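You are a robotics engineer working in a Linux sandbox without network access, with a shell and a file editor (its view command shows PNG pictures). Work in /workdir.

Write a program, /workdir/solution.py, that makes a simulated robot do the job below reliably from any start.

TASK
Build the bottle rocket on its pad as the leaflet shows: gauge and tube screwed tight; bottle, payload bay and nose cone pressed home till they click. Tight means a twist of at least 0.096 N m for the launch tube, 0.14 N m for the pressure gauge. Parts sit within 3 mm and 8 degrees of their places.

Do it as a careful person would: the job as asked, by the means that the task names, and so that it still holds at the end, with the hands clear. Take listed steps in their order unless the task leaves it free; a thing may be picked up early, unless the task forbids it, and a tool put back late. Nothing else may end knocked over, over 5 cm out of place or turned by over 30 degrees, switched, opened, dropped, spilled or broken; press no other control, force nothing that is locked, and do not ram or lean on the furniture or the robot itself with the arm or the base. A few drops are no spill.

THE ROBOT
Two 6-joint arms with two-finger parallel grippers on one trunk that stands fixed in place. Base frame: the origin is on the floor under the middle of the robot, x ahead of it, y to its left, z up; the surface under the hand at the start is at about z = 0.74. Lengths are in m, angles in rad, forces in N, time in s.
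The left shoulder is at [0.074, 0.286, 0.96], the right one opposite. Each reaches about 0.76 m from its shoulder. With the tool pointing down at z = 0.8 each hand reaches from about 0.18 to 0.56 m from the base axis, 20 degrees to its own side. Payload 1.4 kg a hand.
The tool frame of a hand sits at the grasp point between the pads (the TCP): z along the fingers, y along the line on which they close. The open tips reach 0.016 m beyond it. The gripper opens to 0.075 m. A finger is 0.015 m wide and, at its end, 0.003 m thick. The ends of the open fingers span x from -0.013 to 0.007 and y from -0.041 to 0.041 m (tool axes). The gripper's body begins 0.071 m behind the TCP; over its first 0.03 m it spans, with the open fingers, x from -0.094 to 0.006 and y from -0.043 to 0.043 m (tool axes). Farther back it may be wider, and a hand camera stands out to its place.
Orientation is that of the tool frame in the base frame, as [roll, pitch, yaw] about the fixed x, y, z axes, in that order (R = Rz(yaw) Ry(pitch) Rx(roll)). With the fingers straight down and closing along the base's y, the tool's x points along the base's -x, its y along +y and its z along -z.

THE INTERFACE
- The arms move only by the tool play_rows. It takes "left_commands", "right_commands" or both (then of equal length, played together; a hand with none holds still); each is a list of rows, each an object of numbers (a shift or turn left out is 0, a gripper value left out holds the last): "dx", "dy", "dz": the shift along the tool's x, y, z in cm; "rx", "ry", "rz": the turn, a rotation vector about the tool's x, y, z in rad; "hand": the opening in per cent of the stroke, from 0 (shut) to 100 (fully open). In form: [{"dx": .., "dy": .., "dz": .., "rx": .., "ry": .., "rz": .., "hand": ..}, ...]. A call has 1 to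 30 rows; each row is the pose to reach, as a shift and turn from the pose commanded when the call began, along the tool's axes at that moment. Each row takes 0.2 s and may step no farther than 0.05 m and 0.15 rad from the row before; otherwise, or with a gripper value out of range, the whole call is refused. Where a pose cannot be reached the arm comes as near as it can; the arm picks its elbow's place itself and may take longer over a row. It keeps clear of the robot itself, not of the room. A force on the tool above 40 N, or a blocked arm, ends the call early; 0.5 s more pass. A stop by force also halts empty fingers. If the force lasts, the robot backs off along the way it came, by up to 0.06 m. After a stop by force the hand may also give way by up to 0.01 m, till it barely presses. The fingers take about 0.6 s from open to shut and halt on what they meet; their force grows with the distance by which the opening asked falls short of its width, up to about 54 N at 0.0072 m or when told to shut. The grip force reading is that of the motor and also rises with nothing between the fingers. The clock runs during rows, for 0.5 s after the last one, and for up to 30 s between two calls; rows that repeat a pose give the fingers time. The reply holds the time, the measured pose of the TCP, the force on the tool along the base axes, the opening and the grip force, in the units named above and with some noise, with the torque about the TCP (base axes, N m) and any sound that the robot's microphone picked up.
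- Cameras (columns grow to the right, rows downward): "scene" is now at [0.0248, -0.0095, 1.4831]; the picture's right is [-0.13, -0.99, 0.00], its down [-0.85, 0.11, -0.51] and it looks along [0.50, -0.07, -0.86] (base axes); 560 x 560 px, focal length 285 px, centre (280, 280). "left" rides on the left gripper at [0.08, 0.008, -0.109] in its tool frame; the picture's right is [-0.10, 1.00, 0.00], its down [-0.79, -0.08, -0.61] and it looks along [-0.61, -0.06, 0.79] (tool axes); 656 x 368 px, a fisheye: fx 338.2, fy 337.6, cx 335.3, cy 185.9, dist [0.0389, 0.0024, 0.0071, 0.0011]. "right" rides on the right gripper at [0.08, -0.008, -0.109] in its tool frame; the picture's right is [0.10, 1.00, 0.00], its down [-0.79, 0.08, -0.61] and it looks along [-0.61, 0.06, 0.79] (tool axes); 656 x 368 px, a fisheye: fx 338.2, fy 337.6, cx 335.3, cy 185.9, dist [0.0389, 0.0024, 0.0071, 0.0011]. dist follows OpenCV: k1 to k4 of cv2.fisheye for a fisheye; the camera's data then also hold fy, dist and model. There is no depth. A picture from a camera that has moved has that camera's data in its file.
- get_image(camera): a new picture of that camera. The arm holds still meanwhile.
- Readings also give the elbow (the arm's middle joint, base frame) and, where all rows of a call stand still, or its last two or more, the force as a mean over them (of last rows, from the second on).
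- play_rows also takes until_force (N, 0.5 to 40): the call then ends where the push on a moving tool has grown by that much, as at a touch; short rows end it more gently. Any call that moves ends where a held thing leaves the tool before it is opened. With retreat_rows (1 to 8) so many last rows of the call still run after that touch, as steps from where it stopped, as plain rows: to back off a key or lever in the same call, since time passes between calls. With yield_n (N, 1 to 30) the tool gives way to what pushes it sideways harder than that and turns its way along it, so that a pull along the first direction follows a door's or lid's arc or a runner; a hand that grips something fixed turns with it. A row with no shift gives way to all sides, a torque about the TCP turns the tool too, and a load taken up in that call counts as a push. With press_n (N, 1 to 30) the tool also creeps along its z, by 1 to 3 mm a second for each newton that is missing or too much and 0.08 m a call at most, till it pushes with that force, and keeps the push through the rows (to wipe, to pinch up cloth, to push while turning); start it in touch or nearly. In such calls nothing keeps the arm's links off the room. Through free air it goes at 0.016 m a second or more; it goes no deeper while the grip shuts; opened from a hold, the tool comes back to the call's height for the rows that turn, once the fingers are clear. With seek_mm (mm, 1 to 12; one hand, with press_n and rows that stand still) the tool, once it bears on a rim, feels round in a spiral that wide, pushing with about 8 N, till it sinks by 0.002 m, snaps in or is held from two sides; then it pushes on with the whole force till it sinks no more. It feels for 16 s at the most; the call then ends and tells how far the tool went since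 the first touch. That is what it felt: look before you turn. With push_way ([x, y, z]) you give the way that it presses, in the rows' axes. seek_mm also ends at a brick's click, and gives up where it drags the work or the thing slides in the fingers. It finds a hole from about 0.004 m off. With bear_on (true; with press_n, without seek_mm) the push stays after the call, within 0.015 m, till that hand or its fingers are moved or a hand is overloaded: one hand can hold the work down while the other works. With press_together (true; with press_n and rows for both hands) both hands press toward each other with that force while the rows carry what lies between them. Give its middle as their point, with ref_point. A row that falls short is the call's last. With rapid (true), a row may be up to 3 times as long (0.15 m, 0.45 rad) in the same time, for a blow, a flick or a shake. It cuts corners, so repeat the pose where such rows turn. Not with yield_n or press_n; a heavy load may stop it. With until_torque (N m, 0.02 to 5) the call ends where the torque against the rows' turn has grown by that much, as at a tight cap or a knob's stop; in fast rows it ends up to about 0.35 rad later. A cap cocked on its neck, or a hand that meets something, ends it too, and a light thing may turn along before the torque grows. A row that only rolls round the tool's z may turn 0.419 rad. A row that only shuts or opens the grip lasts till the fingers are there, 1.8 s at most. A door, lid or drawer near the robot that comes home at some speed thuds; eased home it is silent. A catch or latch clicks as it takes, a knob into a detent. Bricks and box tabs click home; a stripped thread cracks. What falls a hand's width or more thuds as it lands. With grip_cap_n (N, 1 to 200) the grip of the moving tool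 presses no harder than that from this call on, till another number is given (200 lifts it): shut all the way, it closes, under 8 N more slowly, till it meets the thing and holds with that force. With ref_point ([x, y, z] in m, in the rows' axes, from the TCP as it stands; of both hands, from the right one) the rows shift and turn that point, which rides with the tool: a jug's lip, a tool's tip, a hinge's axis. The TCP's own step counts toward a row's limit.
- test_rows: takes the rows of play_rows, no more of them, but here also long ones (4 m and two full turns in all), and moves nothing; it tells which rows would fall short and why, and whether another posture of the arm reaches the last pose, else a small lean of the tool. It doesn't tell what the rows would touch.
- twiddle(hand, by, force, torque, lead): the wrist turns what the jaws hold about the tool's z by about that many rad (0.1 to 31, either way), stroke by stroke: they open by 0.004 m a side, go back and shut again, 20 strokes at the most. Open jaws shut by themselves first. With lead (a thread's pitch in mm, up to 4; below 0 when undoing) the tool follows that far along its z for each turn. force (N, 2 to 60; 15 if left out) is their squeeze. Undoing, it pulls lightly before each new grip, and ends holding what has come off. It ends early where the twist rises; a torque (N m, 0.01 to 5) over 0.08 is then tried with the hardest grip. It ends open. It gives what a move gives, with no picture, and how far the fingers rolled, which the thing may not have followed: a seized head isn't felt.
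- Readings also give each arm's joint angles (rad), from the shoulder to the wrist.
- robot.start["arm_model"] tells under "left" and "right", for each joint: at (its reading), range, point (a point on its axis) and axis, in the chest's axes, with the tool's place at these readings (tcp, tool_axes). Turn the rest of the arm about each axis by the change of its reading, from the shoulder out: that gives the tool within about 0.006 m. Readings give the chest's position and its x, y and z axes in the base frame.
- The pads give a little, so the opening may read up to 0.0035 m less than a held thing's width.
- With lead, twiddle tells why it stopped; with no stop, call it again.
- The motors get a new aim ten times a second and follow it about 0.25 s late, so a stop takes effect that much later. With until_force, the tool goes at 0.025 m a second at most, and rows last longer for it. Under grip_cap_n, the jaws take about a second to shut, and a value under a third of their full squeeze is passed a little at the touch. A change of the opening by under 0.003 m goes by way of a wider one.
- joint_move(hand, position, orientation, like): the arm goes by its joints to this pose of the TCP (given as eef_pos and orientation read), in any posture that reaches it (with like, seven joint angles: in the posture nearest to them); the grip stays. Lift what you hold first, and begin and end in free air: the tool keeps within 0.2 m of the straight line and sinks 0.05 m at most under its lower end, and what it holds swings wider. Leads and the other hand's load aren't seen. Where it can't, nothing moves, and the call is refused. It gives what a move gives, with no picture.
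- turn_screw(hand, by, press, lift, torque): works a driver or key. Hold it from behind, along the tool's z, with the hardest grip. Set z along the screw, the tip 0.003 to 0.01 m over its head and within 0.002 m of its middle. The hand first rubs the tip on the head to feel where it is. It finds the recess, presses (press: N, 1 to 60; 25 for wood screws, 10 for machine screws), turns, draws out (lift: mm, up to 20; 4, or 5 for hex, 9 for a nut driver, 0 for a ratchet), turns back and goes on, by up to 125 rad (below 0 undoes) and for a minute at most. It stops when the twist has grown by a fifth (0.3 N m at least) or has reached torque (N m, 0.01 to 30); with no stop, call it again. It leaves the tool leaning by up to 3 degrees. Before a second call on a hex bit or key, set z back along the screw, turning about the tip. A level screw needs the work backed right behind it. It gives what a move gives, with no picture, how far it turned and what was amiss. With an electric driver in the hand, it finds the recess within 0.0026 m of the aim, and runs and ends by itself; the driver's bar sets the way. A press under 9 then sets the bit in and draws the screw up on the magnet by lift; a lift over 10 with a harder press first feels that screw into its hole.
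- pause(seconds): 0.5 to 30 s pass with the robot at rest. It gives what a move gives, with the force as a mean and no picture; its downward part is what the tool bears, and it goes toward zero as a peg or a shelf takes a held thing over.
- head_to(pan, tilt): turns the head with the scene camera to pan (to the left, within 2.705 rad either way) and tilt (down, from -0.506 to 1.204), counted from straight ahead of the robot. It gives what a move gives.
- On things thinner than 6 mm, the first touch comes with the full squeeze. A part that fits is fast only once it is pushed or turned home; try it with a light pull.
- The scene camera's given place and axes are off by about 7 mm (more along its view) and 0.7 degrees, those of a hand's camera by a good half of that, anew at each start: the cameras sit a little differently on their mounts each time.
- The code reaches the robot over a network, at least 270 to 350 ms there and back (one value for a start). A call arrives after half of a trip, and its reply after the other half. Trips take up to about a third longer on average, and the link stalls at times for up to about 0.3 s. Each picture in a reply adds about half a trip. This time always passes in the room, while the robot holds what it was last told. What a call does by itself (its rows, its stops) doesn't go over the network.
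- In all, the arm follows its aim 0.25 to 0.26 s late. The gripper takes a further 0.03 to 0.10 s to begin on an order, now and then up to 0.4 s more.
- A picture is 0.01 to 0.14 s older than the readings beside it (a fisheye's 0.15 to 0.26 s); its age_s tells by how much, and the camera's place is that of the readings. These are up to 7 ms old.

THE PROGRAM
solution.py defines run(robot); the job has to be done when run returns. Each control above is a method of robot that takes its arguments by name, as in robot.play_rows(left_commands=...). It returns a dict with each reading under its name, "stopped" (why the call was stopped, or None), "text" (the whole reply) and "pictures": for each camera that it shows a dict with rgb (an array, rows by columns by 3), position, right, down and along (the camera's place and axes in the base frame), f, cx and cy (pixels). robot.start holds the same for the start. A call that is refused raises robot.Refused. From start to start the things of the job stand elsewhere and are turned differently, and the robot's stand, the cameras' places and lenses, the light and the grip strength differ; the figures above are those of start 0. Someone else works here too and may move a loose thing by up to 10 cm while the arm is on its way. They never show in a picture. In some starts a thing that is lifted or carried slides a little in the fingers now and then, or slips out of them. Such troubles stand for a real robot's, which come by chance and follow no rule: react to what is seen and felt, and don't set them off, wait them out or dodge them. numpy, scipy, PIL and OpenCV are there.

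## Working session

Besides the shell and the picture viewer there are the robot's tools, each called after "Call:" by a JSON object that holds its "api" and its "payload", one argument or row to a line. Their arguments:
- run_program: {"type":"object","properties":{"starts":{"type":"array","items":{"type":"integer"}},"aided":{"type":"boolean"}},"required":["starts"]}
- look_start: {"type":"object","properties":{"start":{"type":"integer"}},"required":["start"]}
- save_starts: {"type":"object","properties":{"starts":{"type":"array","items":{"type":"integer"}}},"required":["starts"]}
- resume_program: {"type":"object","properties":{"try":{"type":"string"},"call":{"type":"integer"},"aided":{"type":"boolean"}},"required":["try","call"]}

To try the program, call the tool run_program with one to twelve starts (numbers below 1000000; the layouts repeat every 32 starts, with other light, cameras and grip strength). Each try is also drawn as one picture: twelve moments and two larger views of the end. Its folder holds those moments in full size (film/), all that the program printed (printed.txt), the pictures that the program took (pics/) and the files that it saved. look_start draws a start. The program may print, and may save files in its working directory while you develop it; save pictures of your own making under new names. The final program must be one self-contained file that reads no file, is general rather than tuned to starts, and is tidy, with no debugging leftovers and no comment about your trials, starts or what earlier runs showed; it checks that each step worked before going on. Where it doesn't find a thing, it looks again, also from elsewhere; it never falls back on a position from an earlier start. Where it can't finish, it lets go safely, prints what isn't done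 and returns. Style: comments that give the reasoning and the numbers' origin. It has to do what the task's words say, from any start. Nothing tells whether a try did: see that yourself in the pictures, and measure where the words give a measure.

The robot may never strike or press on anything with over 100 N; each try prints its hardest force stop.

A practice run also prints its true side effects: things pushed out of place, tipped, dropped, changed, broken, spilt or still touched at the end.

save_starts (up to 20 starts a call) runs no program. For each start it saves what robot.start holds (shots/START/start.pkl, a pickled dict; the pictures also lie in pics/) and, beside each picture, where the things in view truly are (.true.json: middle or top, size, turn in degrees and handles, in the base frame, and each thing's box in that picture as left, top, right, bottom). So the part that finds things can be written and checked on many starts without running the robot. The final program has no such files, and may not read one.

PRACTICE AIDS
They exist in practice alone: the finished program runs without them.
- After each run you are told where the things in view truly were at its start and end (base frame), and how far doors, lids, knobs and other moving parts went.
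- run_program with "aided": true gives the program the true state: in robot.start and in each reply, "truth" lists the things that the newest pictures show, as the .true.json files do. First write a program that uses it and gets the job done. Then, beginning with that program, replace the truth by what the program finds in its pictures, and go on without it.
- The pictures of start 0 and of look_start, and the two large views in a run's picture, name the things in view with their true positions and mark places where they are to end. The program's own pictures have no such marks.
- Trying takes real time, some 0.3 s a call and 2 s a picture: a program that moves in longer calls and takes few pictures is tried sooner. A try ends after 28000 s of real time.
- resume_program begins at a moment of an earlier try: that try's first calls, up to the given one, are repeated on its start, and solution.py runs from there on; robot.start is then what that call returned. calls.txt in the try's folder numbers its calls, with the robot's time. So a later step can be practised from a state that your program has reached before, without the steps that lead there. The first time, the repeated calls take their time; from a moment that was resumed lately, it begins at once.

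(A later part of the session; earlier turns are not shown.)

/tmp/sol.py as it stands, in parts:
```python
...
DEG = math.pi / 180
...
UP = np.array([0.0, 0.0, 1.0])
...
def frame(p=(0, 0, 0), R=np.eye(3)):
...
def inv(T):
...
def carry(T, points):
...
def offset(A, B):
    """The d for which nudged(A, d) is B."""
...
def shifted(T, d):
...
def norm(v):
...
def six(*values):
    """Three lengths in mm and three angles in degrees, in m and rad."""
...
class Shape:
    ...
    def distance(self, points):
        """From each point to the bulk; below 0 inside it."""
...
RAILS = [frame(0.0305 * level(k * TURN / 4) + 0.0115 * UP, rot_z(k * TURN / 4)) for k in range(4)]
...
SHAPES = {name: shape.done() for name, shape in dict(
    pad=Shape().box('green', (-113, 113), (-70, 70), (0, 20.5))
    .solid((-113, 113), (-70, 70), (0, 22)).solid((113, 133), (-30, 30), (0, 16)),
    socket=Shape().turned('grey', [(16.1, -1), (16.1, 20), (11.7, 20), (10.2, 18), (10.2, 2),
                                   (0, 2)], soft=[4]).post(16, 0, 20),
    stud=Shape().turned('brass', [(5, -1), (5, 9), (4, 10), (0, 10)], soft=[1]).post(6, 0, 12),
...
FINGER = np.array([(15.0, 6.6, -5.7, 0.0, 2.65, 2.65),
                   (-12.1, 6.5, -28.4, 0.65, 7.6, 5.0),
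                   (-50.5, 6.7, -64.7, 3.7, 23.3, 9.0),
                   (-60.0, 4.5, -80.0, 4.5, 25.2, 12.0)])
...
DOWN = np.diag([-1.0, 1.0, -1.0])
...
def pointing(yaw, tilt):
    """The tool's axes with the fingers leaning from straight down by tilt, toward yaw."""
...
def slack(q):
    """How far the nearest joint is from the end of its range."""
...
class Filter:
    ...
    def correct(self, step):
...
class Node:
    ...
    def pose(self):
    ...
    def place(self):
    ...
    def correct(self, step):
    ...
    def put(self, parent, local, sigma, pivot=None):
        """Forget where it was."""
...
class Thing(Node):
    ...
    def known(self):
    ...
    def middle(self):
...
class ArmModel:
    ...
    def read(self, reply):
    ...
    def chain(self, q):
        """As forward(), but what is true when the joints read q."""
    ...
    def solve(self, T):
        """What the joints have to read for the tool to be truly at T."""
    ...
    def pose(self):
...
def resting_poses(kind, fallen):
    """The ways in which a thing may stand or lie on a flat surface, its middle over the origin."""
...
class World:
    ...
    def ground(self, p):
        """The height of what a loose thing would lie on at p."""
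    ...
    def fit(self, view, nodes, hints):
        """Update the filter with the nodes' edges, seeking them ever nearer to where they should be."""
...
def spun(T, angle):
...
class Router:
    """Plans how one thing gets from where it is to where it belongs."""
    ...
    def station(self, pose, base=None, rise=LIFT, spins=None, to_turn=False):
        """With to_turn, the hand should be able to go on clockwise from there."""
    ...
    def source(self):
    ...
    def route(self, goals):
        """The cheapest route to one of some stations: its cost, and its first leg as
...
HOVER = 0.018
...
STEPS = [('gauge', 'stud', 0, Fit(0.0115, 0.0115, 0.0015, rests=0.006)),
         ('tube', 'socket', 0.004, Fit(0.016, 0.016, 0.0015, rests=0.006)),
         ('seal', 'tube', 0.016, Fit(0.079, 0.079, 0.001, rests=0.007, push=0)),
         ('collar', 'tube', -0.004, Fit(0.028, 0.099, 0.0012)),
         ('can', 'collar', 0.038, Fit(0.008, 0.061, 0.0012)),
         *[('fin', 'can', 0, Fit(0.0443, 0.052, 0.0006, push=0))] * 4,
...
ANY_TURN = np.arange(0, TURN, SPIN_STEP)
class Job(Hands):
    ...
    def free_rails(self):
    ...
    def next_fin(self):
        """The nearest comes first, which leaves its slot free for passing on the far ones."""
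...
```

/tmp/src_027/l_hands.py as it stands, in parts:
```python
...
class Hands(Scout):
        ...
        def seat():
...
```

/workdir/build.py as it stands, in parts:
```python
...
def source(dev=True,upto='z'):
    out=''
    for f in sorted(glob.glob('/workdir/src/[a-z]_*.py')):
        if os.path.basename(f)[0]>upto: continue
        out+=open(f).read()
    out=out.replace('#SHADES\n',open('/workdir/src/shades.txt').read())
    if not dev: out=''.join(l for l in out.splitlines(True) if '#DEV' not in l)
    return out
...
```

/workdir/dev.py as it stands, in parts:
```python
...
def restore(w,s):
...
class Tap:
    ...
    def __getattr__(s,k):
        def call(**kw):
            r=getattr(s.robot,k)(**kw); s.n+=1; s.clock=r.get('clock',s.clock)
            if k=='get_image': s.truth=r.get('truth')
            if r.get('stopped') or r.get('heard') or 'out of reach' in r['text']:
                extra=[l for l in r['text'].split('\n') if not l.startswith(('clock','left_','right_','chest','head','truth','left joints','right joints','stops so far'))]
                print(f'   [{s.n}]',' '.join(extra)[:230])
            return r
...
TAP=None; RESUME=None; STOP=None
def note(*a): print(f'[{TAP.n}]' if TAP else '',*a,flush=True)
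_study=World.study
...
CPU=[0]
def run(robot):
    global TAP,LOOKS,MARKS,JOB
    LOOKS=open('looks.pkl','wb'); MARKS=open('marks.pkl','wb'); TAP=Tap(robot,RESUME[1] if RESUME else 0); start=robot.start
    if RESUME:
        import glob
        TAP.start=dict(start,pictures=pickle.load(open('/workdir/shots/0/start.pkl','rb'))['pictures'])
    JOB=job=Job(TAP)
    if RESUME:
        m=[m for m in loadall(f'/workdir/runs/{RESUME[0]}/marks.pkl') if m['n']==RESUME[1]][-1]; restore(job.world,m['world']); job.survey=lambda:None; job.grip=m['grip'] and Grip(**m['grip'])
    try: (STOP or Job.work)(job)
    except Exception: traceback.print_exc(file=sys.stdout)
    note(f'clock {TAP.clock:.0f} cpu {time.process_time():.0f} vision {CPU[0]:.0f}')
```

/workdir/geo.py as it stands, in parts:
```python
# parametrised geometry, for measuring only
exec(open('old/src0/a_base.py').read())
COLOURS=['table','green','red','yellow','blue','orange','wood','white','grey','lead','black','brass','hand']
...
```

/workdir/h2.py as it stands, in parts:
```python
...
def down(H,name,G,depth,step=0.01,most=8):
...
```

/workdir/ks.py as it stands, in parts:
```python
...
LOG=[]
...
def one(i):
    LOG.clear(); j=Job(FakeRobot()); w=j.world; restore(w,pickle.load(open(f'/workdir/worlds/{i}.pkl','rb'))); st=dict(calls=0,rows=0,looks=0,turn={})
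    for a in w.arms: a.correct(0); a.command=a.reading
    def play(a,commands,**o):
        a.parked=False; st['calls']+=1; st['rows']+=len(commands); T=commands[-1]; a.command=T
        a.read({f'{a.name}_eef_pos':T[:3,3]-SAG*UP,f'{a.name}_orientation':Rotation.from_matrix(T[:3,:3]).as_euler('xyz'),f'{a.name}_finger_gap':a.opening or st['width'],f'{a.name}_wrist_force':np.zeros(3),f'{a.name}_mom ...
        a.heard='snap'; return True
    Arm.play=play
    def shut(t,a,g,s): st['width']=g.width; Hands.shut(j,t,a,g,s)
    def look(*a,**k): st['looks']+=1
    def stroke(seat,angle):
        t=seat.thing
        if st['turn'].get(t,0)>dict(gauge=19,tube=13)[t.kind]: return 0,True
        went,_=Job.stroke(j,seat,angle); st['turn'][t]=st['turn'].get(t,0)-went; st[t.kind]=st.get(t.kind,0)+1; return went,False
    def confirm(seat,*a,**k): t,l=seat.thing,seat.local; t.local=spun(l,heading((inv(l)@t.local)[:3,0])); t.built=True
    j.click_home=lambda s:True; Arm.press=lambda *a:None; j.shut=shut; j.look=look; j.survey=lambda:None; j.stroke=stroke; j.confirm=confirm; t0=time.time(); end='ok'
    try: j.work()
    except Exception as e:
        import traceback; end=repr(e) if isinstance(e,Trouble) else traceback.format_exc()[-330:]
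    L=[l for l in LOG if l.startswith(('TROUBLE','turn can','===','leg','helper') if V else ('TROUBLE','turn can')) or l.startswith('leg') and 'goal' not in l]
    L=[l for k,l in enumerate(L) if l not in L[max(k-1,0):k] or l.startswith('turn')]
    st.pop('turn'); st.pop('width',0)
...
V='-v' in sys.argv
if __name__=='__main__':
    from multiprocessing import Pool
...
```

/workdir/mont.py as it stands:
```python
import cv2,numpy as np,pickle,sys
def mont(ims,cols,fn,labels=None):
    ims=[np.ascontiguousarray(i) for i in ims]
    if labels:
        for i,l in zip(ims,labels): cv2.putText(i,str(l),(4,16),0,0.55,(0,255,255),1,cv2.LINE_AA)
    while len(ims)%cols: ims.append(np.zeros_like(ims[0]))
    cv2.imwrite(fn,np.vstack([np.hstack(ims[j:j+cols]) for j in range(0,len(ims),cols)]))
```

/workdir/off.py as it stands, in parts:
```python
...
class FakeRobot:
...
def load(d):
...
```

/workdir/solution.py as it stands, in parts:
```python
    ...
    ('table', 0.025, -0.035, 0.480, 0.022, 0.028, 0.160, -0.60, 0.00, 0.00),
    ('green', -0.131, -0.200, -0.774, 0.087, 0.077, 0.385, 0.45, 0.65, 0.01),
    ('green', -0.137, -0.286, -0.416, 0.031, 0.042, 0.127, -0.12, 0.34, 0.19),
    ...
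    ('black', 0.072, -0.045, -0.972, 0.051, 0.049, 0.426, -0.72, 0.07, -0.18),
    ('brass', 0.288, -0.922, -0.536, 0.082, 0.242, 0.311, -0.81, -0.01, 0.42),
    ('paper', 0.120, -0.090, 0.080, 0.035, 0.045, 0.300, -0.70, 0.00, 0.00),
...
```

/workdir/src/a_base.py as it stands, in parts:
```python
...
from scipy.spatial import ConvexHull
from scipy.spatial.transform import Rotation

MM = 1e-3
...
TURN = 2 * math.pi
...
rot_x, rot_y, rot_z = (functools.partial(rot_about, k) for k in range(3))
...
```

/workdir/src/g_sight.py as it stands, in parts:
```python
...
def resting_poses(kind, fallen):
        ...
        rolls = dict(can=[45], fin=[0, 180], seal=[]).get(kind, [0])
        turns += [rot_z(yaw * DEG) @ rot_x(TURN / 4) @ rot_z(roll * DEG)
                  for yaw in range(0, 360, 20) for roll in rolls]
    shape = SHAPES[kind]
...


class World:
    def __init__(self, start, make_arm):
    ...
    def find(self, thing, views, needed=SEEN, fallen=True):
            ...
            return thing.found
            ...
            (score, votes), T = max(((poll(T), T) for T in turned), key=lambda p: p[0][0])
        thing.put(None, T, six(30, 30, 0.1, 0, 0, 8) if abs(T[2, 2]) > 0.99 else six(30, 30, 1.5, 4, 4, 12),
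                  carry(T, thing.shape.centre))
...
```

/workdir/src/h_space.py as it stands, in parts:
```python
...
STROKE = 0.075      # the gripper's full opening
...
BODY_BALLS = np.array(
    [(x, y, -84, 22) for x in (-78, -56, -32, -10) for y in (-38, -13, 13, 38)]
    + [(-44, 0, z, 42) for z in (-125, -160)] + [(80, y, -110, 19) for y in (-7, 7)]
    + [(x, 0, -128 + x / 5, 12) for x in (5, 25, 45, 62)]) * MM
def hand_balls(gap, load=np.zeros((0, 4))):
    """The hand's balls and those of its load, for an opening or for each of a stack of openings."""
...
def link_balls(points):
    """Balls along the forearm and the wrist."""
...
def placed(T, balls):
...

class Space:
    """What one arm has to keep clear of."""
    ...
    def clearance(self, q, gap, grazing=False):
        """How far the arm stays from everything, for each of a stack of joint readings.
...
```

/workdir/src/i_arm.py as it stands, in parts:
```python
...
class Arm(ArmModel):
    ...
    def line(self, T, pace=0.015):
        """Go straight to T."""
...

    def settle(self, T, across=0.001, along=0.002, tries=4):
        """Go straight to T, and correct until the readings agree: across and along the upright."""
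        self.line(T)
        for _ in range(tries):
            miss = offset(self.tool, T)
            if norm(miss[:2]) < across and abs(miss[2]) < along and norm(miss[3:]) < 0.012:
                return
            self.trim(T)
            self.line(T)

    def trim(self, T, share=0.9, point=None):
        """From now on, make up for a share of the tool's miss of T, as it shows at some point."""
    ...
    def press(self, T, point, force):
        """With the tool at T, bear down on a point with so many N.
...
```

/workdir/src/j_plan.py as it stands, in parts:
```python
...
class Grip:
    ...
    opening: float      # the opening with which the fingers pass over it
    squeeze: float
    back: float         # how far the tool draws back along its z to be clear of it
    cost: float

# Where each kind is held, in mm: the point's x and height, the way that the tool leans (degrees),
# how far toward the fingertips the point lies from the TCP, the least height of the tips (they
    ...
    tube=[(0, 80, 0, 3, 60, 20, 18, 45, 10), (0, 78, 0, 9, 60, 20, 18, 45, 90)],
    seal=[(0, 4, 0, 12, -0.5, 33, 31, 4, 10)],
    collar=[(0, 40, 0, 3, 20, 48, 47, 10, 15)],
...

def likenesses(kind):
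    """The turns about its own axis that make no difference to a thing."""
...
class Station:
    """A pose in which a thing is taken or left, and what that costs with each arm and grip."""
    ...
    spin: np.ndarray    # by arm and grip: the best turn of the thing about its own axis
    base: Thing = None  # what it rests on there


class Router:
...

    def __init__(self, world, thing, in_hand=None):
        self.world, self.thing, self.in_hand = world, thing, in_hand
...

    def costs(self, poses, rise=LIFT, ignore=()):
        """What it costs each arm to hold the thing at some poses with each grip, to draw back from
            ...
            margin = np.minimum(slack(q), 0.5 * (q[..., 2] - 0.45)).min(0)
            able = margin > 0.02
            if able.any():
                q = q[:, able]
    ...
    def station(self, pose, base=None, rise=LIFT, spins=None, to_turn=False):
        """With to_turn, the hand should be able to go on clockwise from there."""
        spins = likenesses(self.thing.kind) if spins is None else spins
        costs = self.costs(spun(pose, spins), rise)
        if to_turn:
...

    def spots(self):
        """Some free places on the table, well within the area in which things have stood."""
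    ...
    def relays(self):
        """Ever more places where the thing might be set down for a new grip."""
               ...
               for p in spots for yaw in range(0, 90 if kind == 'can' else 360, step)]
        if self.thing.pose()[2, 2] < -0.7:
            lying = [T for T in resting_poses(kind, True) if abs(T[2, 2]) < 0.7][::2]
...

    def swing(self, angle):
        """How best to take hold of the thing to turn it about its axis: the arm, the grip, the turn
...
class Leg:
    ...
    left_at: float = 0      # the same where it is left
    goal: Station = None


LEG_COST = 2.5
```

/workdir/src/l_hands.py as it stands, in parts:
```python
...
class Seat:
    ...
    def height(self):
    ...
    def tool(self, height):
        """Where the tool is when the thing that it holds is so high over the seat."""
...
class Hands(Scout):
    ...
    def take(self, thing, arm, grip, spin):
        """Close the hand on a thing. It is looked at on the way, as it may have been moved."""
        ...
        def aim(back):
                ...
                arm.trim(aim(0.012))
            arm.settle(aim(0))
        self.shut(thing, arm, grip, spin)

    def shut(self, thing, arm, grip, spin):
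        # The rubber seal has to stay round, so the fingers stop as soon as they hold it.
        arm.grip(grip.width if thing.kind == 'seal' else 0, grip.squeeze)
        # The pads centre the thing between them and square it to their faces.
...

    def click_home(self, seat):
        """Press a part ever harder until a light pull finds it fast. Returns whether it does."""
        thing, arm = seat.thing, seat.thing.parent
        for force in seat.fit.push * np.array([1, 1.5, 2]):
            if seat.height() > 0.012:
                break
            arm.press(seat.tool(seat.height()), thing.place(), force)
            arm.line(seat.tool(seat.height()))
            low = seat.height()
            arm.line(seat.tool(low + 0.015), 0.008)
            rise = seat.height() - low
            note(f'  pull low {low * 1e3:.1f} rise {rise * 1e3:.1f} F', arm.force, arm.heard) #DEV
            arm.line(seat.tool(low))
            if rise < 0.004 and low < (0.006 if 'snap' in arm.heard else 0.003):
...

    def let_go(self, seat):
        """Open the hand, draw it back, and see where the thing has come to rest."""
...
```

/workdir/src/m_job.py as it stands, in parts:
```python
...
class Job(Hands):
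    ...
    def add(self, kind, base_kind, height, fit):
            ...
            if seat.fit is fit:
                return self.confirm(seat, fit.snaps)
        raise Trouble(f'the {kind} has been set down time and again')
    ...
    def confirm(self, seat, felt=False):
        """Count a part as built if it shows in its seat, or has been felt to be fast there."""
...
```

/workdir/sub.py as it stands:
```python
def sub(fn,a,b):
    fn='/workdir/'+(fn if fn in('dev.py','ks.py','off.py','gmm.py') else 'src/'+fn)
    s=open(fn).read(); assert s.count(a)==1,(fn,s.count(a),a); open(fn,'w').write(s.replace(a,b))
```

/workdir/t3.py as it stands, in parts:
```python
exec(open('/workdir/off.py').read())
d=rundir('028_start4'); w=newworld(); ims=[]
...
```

View /workdir/v/a.png

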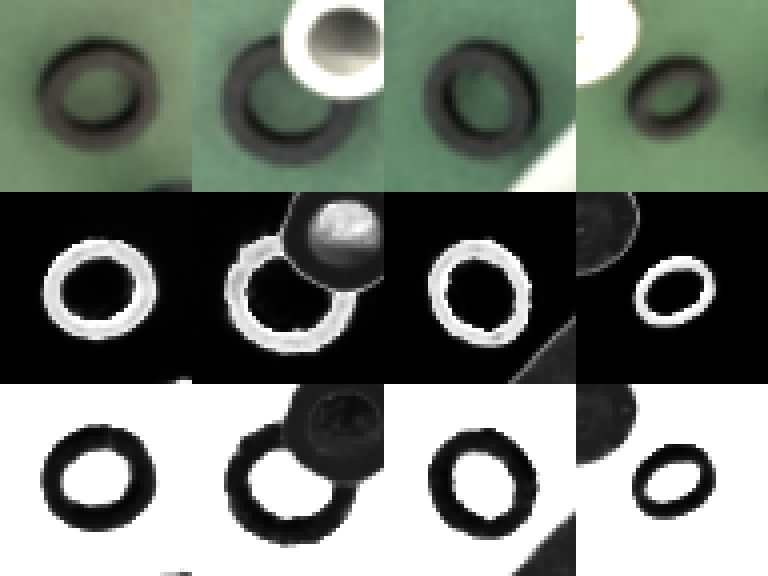

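```bash
cd /workdir && export OMP_NUM_THREADS=1 OPENBLAS_NUM_THREADS=1; python3 - <<'EOF'
from sub import sub
sub('shades.txt',"    ('brass', 0.288","    ('black', -0.020, -0.180, -1.200, 0.080, 0.080, 0.280, 0.30, 0.00, 0.00),\n    ('brass', 0.288")
sub('shades.txt',"-0.131, -0.200, -0.774, 0.087, 0.077, 0.385","-0.131, -0.210, -0.720, 0.075, 0.070, 0.300")
sub('j_plan.py',"seal=[(0, 4, 0, 12, -0.5, 33, 31, 4, 10)]","seal=[(0, 4, 0, 12, 0.5, 33, 30.3, 4, 10)]")
sub('i_arm.py','''    def settle(self, T, across=0.001, along=0.002, tries=4):
        """Go straight to T, and correct until the readings agree: across and along the upright."""
        self.line(T)
        for _ in range(tries):
            miss = offset(self.tool, T)
            if norm(miss[:2]) < across and abs(miss[2]) < along and norm(miss[3:]) < 0.012:
                return
            self.trim(T)
            self.line(T)
''','''    def settle(self, T, across=0.001, along=0.002, tries=4, pace=0.015):
        """Go straight to T, and correct until the readings agree: across and along the upright.
        The height is corrected only once, as the fingers may be standing on something."""
        self.line(T, pace)
        for again in range(tries):
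            miss = offset(self.tool, T)
            if norm(miss[:2]) < across and (abs(miss[2]) < along or again) and norm(miss[3:]) < 0.012:
                return
            self.trim(T, [0.9, 0.9, 0 if again else 0.9, 0.7, 0.7, 0.7])
            self.line(T, pace)
''')
sub('l_hands.py','''            arm.settle(aim(0))
''','''            arm.settle(aim(0), pace=0.004)
''')
s=open('src/l_hands.py').read(); a=s.index('    def click_home'); b=s.index('    def let_go')
sub('l_hands.py',s[a:b],'''    def click_home(self, seat):
        """Press a part ever harder until it has clicked and is down. Returns whether it is.

        A pull would tell nothing: the rocket stands loose on its tube and would come along."""
        thing, arm = seat.thing, seat.thing.parent
        for force in (11, 16, 22):
            if seat.height() > 0.012 or 'snap' in arm.heard and seat.height() < 0.0015:
                break
            arm.press(seat.tool(seat.height()), thing.place(), force)
            note(f'  click {force} h {seat.height() * 1e3:.1f} F', arm.force, arm.heard) #DEV
        return seat.height() < (0.006 if 'snap' in arm.heard else 0.002)

''')
sub('m_job.py',"return self.confirm(seat, fit.snaps)","return self.confirm(seat, fit.snaps and 'snap' in leg.arm.heard)")
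sub('dev.py',"def note(*a): print(f'[{TAP.n}]' if TAP else '',*a,flush=True)","""BRIEF=[]; LOG=None; LIMIT=1300; T0=time.time(); MINUTES=45
class Enough(BaseException): pass
def note(*a):
    if LOG is None: return
    s=' '.join(map(str,a)); print(f'[{TAP.n}]',s,file=LOG,flush=True)
    if s.startswith('aligned') and BRIEF: BRIEF[-1]+='+'
    if s.startswith(('===','turn can','askew')): BRIEF.append(f"{TAP.n} {s.replace('=== ','')}")
    if s.startswith('TROUBLE'): BRIEF.append(f'{TAP.n} !{s[8:75]}')""")
sub('dev.py',"            r=getattr(s.robot,k)(**kw); s.n+=1;","            if s.n>LIMIT or time.time()-T0>60*MINUTES: raise Enough\n            r=getattr(s.robot,k)(**kw); s.n+=1;")
sub('dev.py',"print(f'   [{s.n}]',' '.join(extra)[:230])","note('  >>',' '.join(extra)[:230])")
sub('dev.py',"    global TAP,LOOKS,MARKS,JOB\n","    global TAP,LOOKS,MARKS,JOB,LOG\n    LOG=open('log.txt','w')\n")
sub('dev.py',"""    except Exception: traceback.print_exc(file=sys.stdout)
    note(f'clock {TAP.clock:.0f} cpu {time.process_time():.0f} vision {CPU[0]:.0f}')""","""    except (Trouble,Enough) as e: BRIEF.append('END '+repr(e)); traceback.print_exc(file=LOG)
    except Exception: BRIEF.append(traceback.format_exc()[-500:])
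    B=[b for i,b in enumerate(BRIEF) if b.split(' ',1)[-1] not in [x.split(' ',1)[-1] for x in BRIEF[max(0,i-2):i]] or 'fin' in b]
    LOG.flush(); print('; '.join(B)[-1300:],f'| cpu {time.process_time():.0f} real {(time.time()-T0)/60:.0f} min')""")
EOF
python3 t2.py 028_start4 286 303 seal | tail -1; grep -B1 "gap " runs/028_start2/printed.txt | grep look | awk '{print $5,$6}' | tr '\n' ';'; grep -A1 "^\[2[34].\] look" runs/028_start2/printed.txt | grep gap; python3 ks.py 9 | cut -c1-200; python3 build.py
```

```text
True [(0.76, [0.41, 0.04]), (0.23, [0.18, 0.26]), (0.0, [0.37, -0.02])] [0.41 0.04 0.76] 0.0 0.748079776763916
gauge 0.86;gauge 0.60;tube 0.88;tube 0.47;seal 0.92;collar 0.98;can 0.97;fin 0.58;fin 0.66;fin 0.97;can 0.95;fin 0.63;bottle 0.90;[236] gap 31.1
9 ok {'calls': 584, 'rows': 2829, 'looks': 197, 'gauge': 28, 'tube': 7} 10s | tc -90; tc -90; tc -90
2396 lines
```

```bash
cd /workdir && export OMP_NUM_THREADS=1 OPENBLAS_NUM_THREADS=1; cat > fall.py <<'EOF'
# which fallen parts have a route
exec(open('/workdir/off.py').read())
import collections
def setup(i,upto):
    j=Job(FakeRobot()); w=j.world; restore(w,pickle.load(open(f'/workdir/worlds/{i}.pkl','rb')))
    for a in w.arms: a.correct(0); a.command=a.reading
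    fins=iter(zip(w.fins,RAILS))
    for kind,base,h,fit in STEPS[:upto]:
        t,l=next(fins) if kind=='fin' else (w.parts[kind],frame(h*UP))
        t.put(w.parts[base],l,six(.4,.4,.4,.4,.4,.4)); t.built=True
    return j
def one(a):
    i,n=a; rng=np.random.default_rng(i*100+n); kind,base,h,fit=STEPS[n]; j=setup(i,n); w=j.world; t=w.parts.get(kind) or j.next_fin(); base=w.parts[base]; out=[]
    start=t.place(); P=resting_poses(kind,True); classes=collections.defaultdict(list)
    for T in P: classes['up' if T[2,2]>.9 else 'down' if T[2,2]<-.9 else 'side'].append(T)
    for name,Ts in classes.items():
        for k in range(2):
            for _ in range(200):
                p=start+(base.place()-start)*rng.uniform(.1,1)+rng.normal(0,.04,3); p[2]=w.ground(p); T=shifted(Ts[rng.integers(len(Ts))],p)
                pts=carry(T,t.shape.skin)
                if all(o.shape.distance(carry(inv(o.pose()),pts+.001*UP)).min()>0 for o in w.things if o is not t and o.known()) and p[0]>.22: break
            t.put(None,T,six(1,1,1,1,1,1)); t0=time.time(); r=Router(w,t); rise=fit.clear+HOVER
            if kind=='fin':
                goals=[]; saved=base.local
                for yaw in range(0,360,45): base.local=spun(saved,yaw*DEG); goals.append(r.station(base.pose()@j.free_rails()[0],base,rise))
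                base.local=saved
            else: goals=[r.station(base.pose()@frame(h*UP),base,rise,ANY_TURN)]
            leg=r.route(goals); src=r.source().cost.min()
            out.append((kind,name,leg.cost,src,time.time()-t0,(i,n,p[:2].round(2).tolist())))
    return out
if __name__=='__main__':
    from multiprocessing import Pool
    ns=[int(a) for a in sys.argv[1:]] or [0,1,2,3,4,5,8,9,10,11,12,13]; R=collections.defaultdict(list)
    with Pool(2) as P:
        for out in P.imap(one,[(i,n) for n in ns for i in (9,14,22,24,28)]):
            for o in out: R[o[:2]].append(o[2:])
    for k,v in R.items(): print(*k,' '.join('X' if s==np.inf else '-' if c==np.inf else f'{c:.0f}' for c,s,t,_ in v),'| max %.0fs'%max(x[2] for x in v))
EOF
time python3 fall.py
```

```text
gauge up 3 3 3 3 3 X 3 3 3 3 | max 2s
gauge down X X X X X X X X X X | max 3s
gauge side X X 4 X - - 4 - 5 X | max 2s
tube up 3 3 3 3 3 3 3 3 3 3 | max 1s
tube side - - 7 7 5 3 5 7 5 6 | max 3s
seal up 3 3 X 4 5 X 3 3 X 5 | max 2s
collar up 3 3 3 3 3 3 3 3 3 3 | max 0s
collar down X X X X X X X X X X | max 2s
collar side 4 - - - 4 X - 4 - - | max 1s
can up 3 3 3 3 3 3 3 3 3 3 | max 0s
can down - - - X - - X X - - | max 2s
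can side 7 4 X 4 3 7 6 - 3 4 | max 1s
fin up 3 5 X 3 3 5 3 3 4 4 6 7 7 5 X 3 3 3 3 8 | max 2s
fin side X - - X X - X X X X X - X X - - X - X X | max 2s
bottle up 3 3 3 3 3 3 3 3 3 3 | max 0s
bottle down 8 10 8 8 8 8 9 9 7 7 | max 2s
bottle side X 6 X 4 X 4 6 6 5 3 | max 1s
bay up 4 3 4 5 4 3 3 4 4 3 | max 1s
bay down 7 7 9 9 7 7 11 8 7 7 | max 3s
bay side 5 - - - 4 4 6 X 4 4 | max 1s
ballast up 6 5 5 4 4 4 5 4 X 4 | max 2s
ballast down X - - X - - - - X X | max 3s
ballast side - 6 - 5 - 4 - 5 - X | max 2s
chute up X 4 4 3 X 4 3 3 4 5 | max 2s
chute side X 6 X 6 X - 4 X 4 - | max 2s
nose up 3 3 3 3 4 3 3 3 5 3 | max 1s
nose side - 6 3 5 3 7 5 3 5 5 | max 2s
real	2m7.729s
user	4m11.759s
sys	0m1.315s
```

```bash
cd /workdir && export OMP_NUM_THREADS=1 OPENBLAS_NUM_THREADS=1; python3 - <<'EOF'
from sub import sub
s=open('src/j_plan.py').read()
a=s.index('# Where each kind is held'); b=s.index('def likenesses')
sub('j_plan.py',s[a:b],'''# Where each kind is best held, in mm: the point's x and height, the way that the tool leans
# (degrees), how far toward the fingertips the point lies from the TCP, the least height of the tips
# (they stay over the table and over the rim of what the part sinks into), the part's width there,
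# and the lean that suits best.
HOLDS = dict(
    gauge=[(0, 22, 0, 5, 9, 40, 10)],
    tube=[(0, 80, 0, 3, 60, 20, 10)],
    seal=[(0, 4, 0, 12, 0.5, 33, 10)],
    collar=[(0, 40, 0, 3, 20, 48, 15)],
    can=[(0, 52, 45, 4, 30, 61, 20)],
    fin=[(30, 42, 180, 3, 20, 4, 20), (35, 37, 180, 3, 20, 4, -10), (27, 40, 0, 3, 20, 4, -40)],
    bottle=[(0, 115, 0, 3, 80, 52, 30)],
    bay=[(0, 14, 0, 5, 3, 60, 15)],
    ballast=[(0, 13.5, 0, 12.5, 10.3, 43, 10)],
    chute=[(0, 22, 0, 5, 9, 27, 15)],
    nose=[(0, 36, 0, 8, 12, 59, 20)])
# Other places by which a part can be held if it has fallen or is hard to get at: the point's x and
# height, the axes of a tool that would come straight down there, and the width.
ODD_HOLDS = dict(
    gauge=[(0, z, DOWN, width) for z, width in ((17, 40), (25, 40), (6, 23))],
    tube=[(0, z, DOWN, 20) for z in (25, 47, 75)],
    seal=[(0, z, DOWN, 33) for z in (3, 5)],
    collar=[(0, z, DOWN, 48) for z in (12, 26, 41)],
    can=[(0, z, rot_z(45 * DEG) @ DOWN, 61) for z in (9, 31, 55)],
    fin=[(22, 30, DOWN, 4), (42, 18, DOWN, 4), (27.5, 8, rot_z(TURN / 4) @ DOWN, 55),
         (27.5, 16, rot_z(TURN / 4) @ DOWN, 55), (6, 32, rot_x(TURN / 4), 64)],
    bottle=[(0, z, DOWN, 52) for z in (72, 95, 120)],
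    bay=[(0, z, DOWN, width) for z, width in ((6, 60), (19, 60), (29, 52))],
    ballast=[(0, z, DOWN, 43) for z in (4, 9, 14)],
    chute=[(0, z, DOWN, 27) for z in (8, 17, 26)],
    nose=[(0, z, DOWN, 59) for z in (10, 26, 42)])
# The squeeze in N: gentle for what is hollow or soft, hard for the thin tube that has to be screwed.
SQUEEZE = dict(gauge=20, tube=45, seal=4, collar=10, can=15, fin=20, bottle=12, bay=20, ballast=20,
               chute=10, nose=15)


def tried_grip(kind, pose, point, width, spare, cost):
    """A list with that grip, if the hand then touches the thing with its pads alone."""
    shape = SHAPES[kind]
    balls = placed(pose, hand_balls((width + 3) * MM))
    back = np.clip(0.028 - carry(inv(pose), shape.corners)[:, 2].min(), 0.04, 0.085)
    # The pads give by about 1 mm; the bottle and the seal give a little themselves.
    read = width - dict(bottle=3, seal=2.7, fin=0.4, tube=2).get(kind, 0.8)
    grip = Grip(pose, point, read * MM, min((width + spare) * MM, STROKE), back, cost)
    return [grip] if (shape.distance(balls[:, :3]) - balls[:, 3]).min() > 0 else []


@functools.cache
def good_grips(kind):
    grips = []
    tips = np.array([(x, 0, FINGER[0, 0]) for x in FINGER[0, 1:3]]) * MM
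    for (x, z, facing, depth, lowest, width, best), tilt in itertools.product(HOLDS[kind], range(-40, 71, 10)):
        # A shallow grip is taken nearer to the corner of the tips that hangs lowest.
        within = np.array([4 * math.sin(tilt * DEG) * (depth > 10), 0, depth]) * MM
        point = np.array([x, 0, z]) * MM
        pose = frame(point, pointing(facing * DEG, tilt * DEG)) @ frame(-within)
        pose[2, 3] += max(0, lowest * MM - carry(pose, tips)[:, 2].min())
        grips += tried_grip(kind, pose, point, width, 16, min(0.5 * ((tilt - best) / 40) ** 2, 1.5))
    return grips


@functools.cache
def odd_grips(kind):
    """Grips from all sides, out to the very tips; a round part holds even a little short of its middle."""
    grips = []
    for (x, z, axes, width), tilt in itertools.product(ODD_HOLDS[kind], range(-175, 181, 5)):
        pads = [(0, 4, 0), (0, 9, 0.3), (0, 12.5, 0.8), (4, 13, 1.2), (-3.5, 13, 1.2)]
        if kind != 'fin' and 30 < tilt < 70:
            pads += [(aside, 15 + 0.08 * width, 3) for aside in (-4, 0)]
        point = np.array([x, 0, z]) * MM
        off_centre = norm(point - SHAPES[kind].centre) / 0.04
        for aside, depth, cost in pads * (tilt % 15 == 0 or 40 < tilt < 60):
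            pose = frame(point, axes @ rot_y(tilt * DEG)) @ frame([-aside * MM, 0, -depth * MM])
            grips += tried_grip(kind, pose, point, width, 9, 1.5 + cost + off_centre)
    return grips


''')
sub('j_plan.py',"    squeeze: float\n","")
sub('l_hands.py',"grip.squeeze)","SQUEEZE[thing.kind])")
sub('j_plan.py','''    base: Thing = None  # what it rests on there
''','''    base: Thing = None  # what it rests on there
    giver: Arm = None   # for a station in the air: the arm that hands the thing to the other
''')
s=open('src/j_plan.py').read()
a=s.index('    def __init__(self, world, thing, in_hand=None):'); b=s.index('    def costs(')
sub('j_plan.py',s[a:b],'''    def __init__(self, world, thing, held_by=None, odd=False):
        """held_by is the grip in which the thing is now. With odd, odd grips may be used to take it."""
        self.world, self.thing, self.in_hand = world, thing, bool(held_by)
        extra = []
        if held_by:
            extra = [dataclasses.replace(held_by, pose=inv(thing.local), cost=0)]
        elif odd:
            self.grips = odd_grips(thing.kind)
            costs = self.source().cost + [grip.cost for grip in self.grips]
            best = {}       # for each arm and each way of the tool
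            for arm, i in zip(*np.unravel_index(np.argsort(costs, None)[:np.isfinite(costs).sum()], costs.shape)):
                best.setdefault((arm, *self.grips[i].pose[:3, 1:3].ravel().round(2)), i)
            extra = [self.grips[i] for i in set(best.values())]
        self.grips = good_grips(thing.kind) + extra

''')
sub('j_plan.py','''            able = margin > 0.02
''','''            able = (margin > 0.02) & (tools[..., 2, 2] < 0.5)
''')
s=open('src/j_plan.py').read()
a=s.index("        spins = likenesses(self.thing.kind)\n        if abs(pose[2, 2]) < 0.7"); b=s.index('    def spots(')
sub('j_plan.py',s[a:b],'''        return self.station(pose)

''')
s=open('src/j_plan.py').read()
a=s.index("        if self.thing.pose()[2, 2] < -0.7:"); b=s.index('    def swing(')
sub('j_plan.py',s[a:b],'''        arms = np.arange(2)[:, None] + np.zeros(len(self.grips))
        yield [Station(None, np.where(arms == i, HANDOVER_COST, np.inf), arms * 0, giver=arm)
               for i, arm in enumerate(world.arms)]

    def route(self, goals):
        """The first leg of the cheapest route to one of some stations."""
        stations = [self.source(), *goals]
        for more in self.relays():
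            stations += more
            leg = self.first_leg(stations, len(goals))
            if leg.cost < 2 * LEG_COST + 1.5:
                return leg
        while leg.end and leg.end.giver:
            leg.meeting = self.meeting(leg.arm, leg.grip, leg.then)
            if leg.meeting:
                break
            leg.end.cost[self.world.arms.index(leg.arm), [grip is leg.grip for grip in self.grips]] = np.inf
            leg = self.first_leg(stations, len(goals))
        return leg

    def first_leg(self, stations, goals):
        """Of the cheapest route from the first station to one of the next so many."""
        price = np.array([grip.cost / 2 for grip in self.grips])
        only_good = np.where(np.arange(len(price)) < len(good_grips(self.thing.kind)), 0, np.inf)
        arrive = np.float32([station.cost + price for station in stations])
        leave = np.float32([np.where(self.world.arms[0] is s.giver, [[np.inf], [0]], [[0], [np.inf]]) + price
                            if s.giver else s.cost + price for s in stations])
        leave[1:] += only_good
        legs = np.array([(arrive + cost).min((1, 2)) for cost in leave]) + LEG_COST
        legs[1:1 + goals] = np.inf
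        total, before = dijkstra(np.where(legs < np.inf, legs, 0), indices=0, return_predecessors=True)
        stops = [1 + total[1:1 + goals].argmin()]
        if total[stops[0]] == np.inf:
            return Leg(np.inf)
        while before[stops[0]]:
            stops.insert(0, before[stops[0]])
        at = np.unravel_index((leave[0] + arrive[stops[0]]).argmin(), leave[0].shape)
        end, then, goal = (stations[stop] for stop in (stops[0], stops[:2][-1], stops[-1]))
        return Leg(total[stops[-1]], self.world.arms[at[0]], self.grips[at[1]], stations[0].spin[at],
                   end, end.spin[at], then, goal)

    def meeting(self, giver, held_by, then):
        """How an arm can hand the thing to the other, for the way on to a station: the pose of the
        giver's tool, and the taker's grip with its turn about the thing's axis. None if it can't."""
        taker = self.world.arms[self.world.arms[0] is giver]
        theirs = placed(held_by.pose, hand_balls(np.array([held_by.width, held_by.opening])))
        theirs = np.vstack([*theirs, theirs[1] - [*held_by.pose[:3, 2] * 0.02, 0]])
        takes = []
        for grip, onward in zip(good_grips(self.thing.kind), then.cost[self.world.arms.index(taker)]):
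            for spin in likenesses(self.thing.kind)[::3 if self.thing.kind != 'can' else 1] if onward < np.inf else ():
                pose = spun(np.eye(4), spin) @ grip.pose
                own = np.vstack([placed(pose @ frame([0, 0, -back]), hand_balls(gap))
                                 for back, gap in ((0, grip.width), (0, grip.opening), (0.02, grip.opening))])
                room = room_between(own, theirs)
                if room > 0.002:
                    takes.append((grip, spin, inv(held_by.pose) @ pose,
                                  grip.cost + onward + (max(0.012 - room, 0) / 0.007) ** 2))
        if not takes:
            return None
        tools = np.array([frame(place, pointing(-giver.side * yaw * DEG, tilt * DEG) @ rot_z(roll * DEG))
                          for place in MEETING_PLACES for yaw in (20, 45, 70, 95) for tilt in (15, 40, 65, 90)
                          for roll in range(-120, 121, 30)])
        q = giver.solve(tools)
        tools, q = tools[slack(q) > 0.15], q[slack(q) > 0.15]
        meets = tools[:, None] @ np.array([take[2] for take in takes])
        r = taker.solve(np.array([meets, meets @ frame([0, 0, -0.08])]))
        margin = np.minimum(slack(r).min(0), slack(q)[:, None])
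        costs = (np.where(margin > 0.1, (np.maximum(0.5 - margin, 0) / 0.3) ** 2, np.inf)
                 + [take[3] for take in takes] + 5 * tools[:, None, 2, 3])
        spaces = [Space(self.world, arm, [self.thing], other_arm=False) for arm in (giver, taker)]
        for i, j in zip(*np.unravel_index(np.argsort(costs, None)[:min(np.isfinite(costs).sum(), 300)], costs.shape)):
            links = link_balls(giver.chain(q[i])[0]), link_balls(taker.chain(r[0, i, j])[0])
            hands = placed(tools[i], BODY_BALLS), placed(meets[i, j], BODY_BALLS)
            if min(spaces[0].clearance(q[i:i + 1], STROKE).min(), spaces[1].clearance(r[:, i, j], STROKE).min(),
                   room_between(np.vstack([links[0], hands[0]]), links[1]),
                   room_between(links[0], hands[1])) > 0.02:
                return tools[i], *takes[j][:2]
        return None

''')
sub('j_plan.py','''    goal: Station = None


LEG_COST = 2.5''','''    then: Station = None    # the station after that
    goal: Station = None
    meeting: tuple = None   # if the leg ends in the air: see Router.meeting()


LEG_COST, HANDOVER_COST = 2.5, 1.5
MEETING_PLACES = [(x, y, z) for x in (0.33, 0.42) for y in (-0.1, 0.1) for z in (0.93, 1.06)]''')
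sub('h_space.py','''class Space:''','''def room_between(a, b):
    """The narrowest gap between two sets of balls."""
    return (cdist(a[:, :3], b[:, :3]) - a[:, 3:] - b[:, 3]).min()


class Space:''')
sub('a_base.py','from scipy.spatial.transform','from scipy.spatial.distance import cdist\nfrom scipy.spatial.transform')
sub('g_sight.py','''        turns += [rot_z(yaw * DEG) @ rot_x(TURN / 4) @ rot_z(roll * DEG)
                  for yaw in range(0, 360, 20) for roll in rolls]''','''        leans = dict(gauge=[58, 90], collar=[97]).get(kind, [90])
        turns += [rot_z(yaw * DEG) @ rot_x(tilt * DEG) @ rot_z(roll * DEG)
                  for yaw in range(0, 360, 20) for tilt in leans for roll in rolls]''')
sub('g_sight.py',"six(30, 30, 1.5, 4, 4, 12)","six(30, 30, 2, 6, 6, 12)")
s=open('fall.py').read()
s=s.replace("r=Router(w,t); rise","r=Router(w,t,odd=True); rise").replace("src=r.source().cost.min()","src=r.source().cost.min(); leg.cost+=100*bool(leg.meeting)").replace("else f'{c:.0f}'","else f'{c%100:.0f}'+'h'*int(c>100)")
open('fall.py','w').write(s)
EOF
time python3 fall.py
```

```text
gauge up 3 3 3 3 3 6 3 3 3 3 | max 2s
gauge down 9h 10h 9h 9h 8h 9h 8h 9h 8h 8h | max 3s
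gauge side 6 5 3 8h 4 8 4 8 5 8 | max 3s
tube up 3 3 3 3 3 3 3 3 3 3 | max 2s
tube side 9h 10h 5 6 6 5 6 6 6 4 | max 2s
seal up 3 3 8 4 5 8 3 3 8 5 | max 4s
collar up 3 3 3 3 3 3 3 3 3 3 | max 3s
collar down 9h 10h 10h 9h 9h 9h X 11h 9h 9h | max 1s
collar side 8h 8h 8h 8 5 8h 8h 5 9h 8h | max 2s
can up 3 3 3 3 3 3 3 3 3 3 | max 0s
can down 8h 8h 8h 8h 8h 8h 8h 8h 8h 8h | max 1s
can side 7 4 6 8h 3 8 6 8h 3 4 | max 1s
fin up 3 5 6 3 3 5 3 3 4 4 X 7 7 5 X 3 3 3 3 9 | max 1s
fin side - 10h 10h 11 11h 9h 11h 11h 9h X X 11h X X 9h 11h X 12h 11h X | max 1s
bottle up 3 3 3 3 3 3 3 3 3 3 | max 1s
bottle down 8h 8h 8h 8h 8h 8h 8h 8h 8h 8h | max 2s
bottle side 8h 8 7 4 5 4 4 7 4 3 | max 2s
bay up 4 3 4 5 4 3 3 4 4 3 | max 3s
bay down 8h 8h 8h 8h 8h 8h 8h 8h 8h 8h | max 2s
bay side 5 8h 8h 6 4 3 4 8 4 4 | max 2s
ballast up 6 5 5 4 4 4 5 4 X 4 | max 6s
ballast down 11h 9h 10h X 9h 9h 10h 9h X 11h | max 5s
ballast side 9h 7 10h 5 7 4 9h 5 10h X | max 3s
chute up X 4 4 3 8 4 3 3 4 5 | max 6s
chute side 7 6 14h 5 5 6 4 11h 4 6 | max 3s
nose up 3 3 3 3 4 3 3 3 5 3 | max 4s
nose side 4 6 3 5 3 3 5 3 5 5 | max 2s
real	3m23.934s
user	6m29.719s
sys	0m5.585s
```

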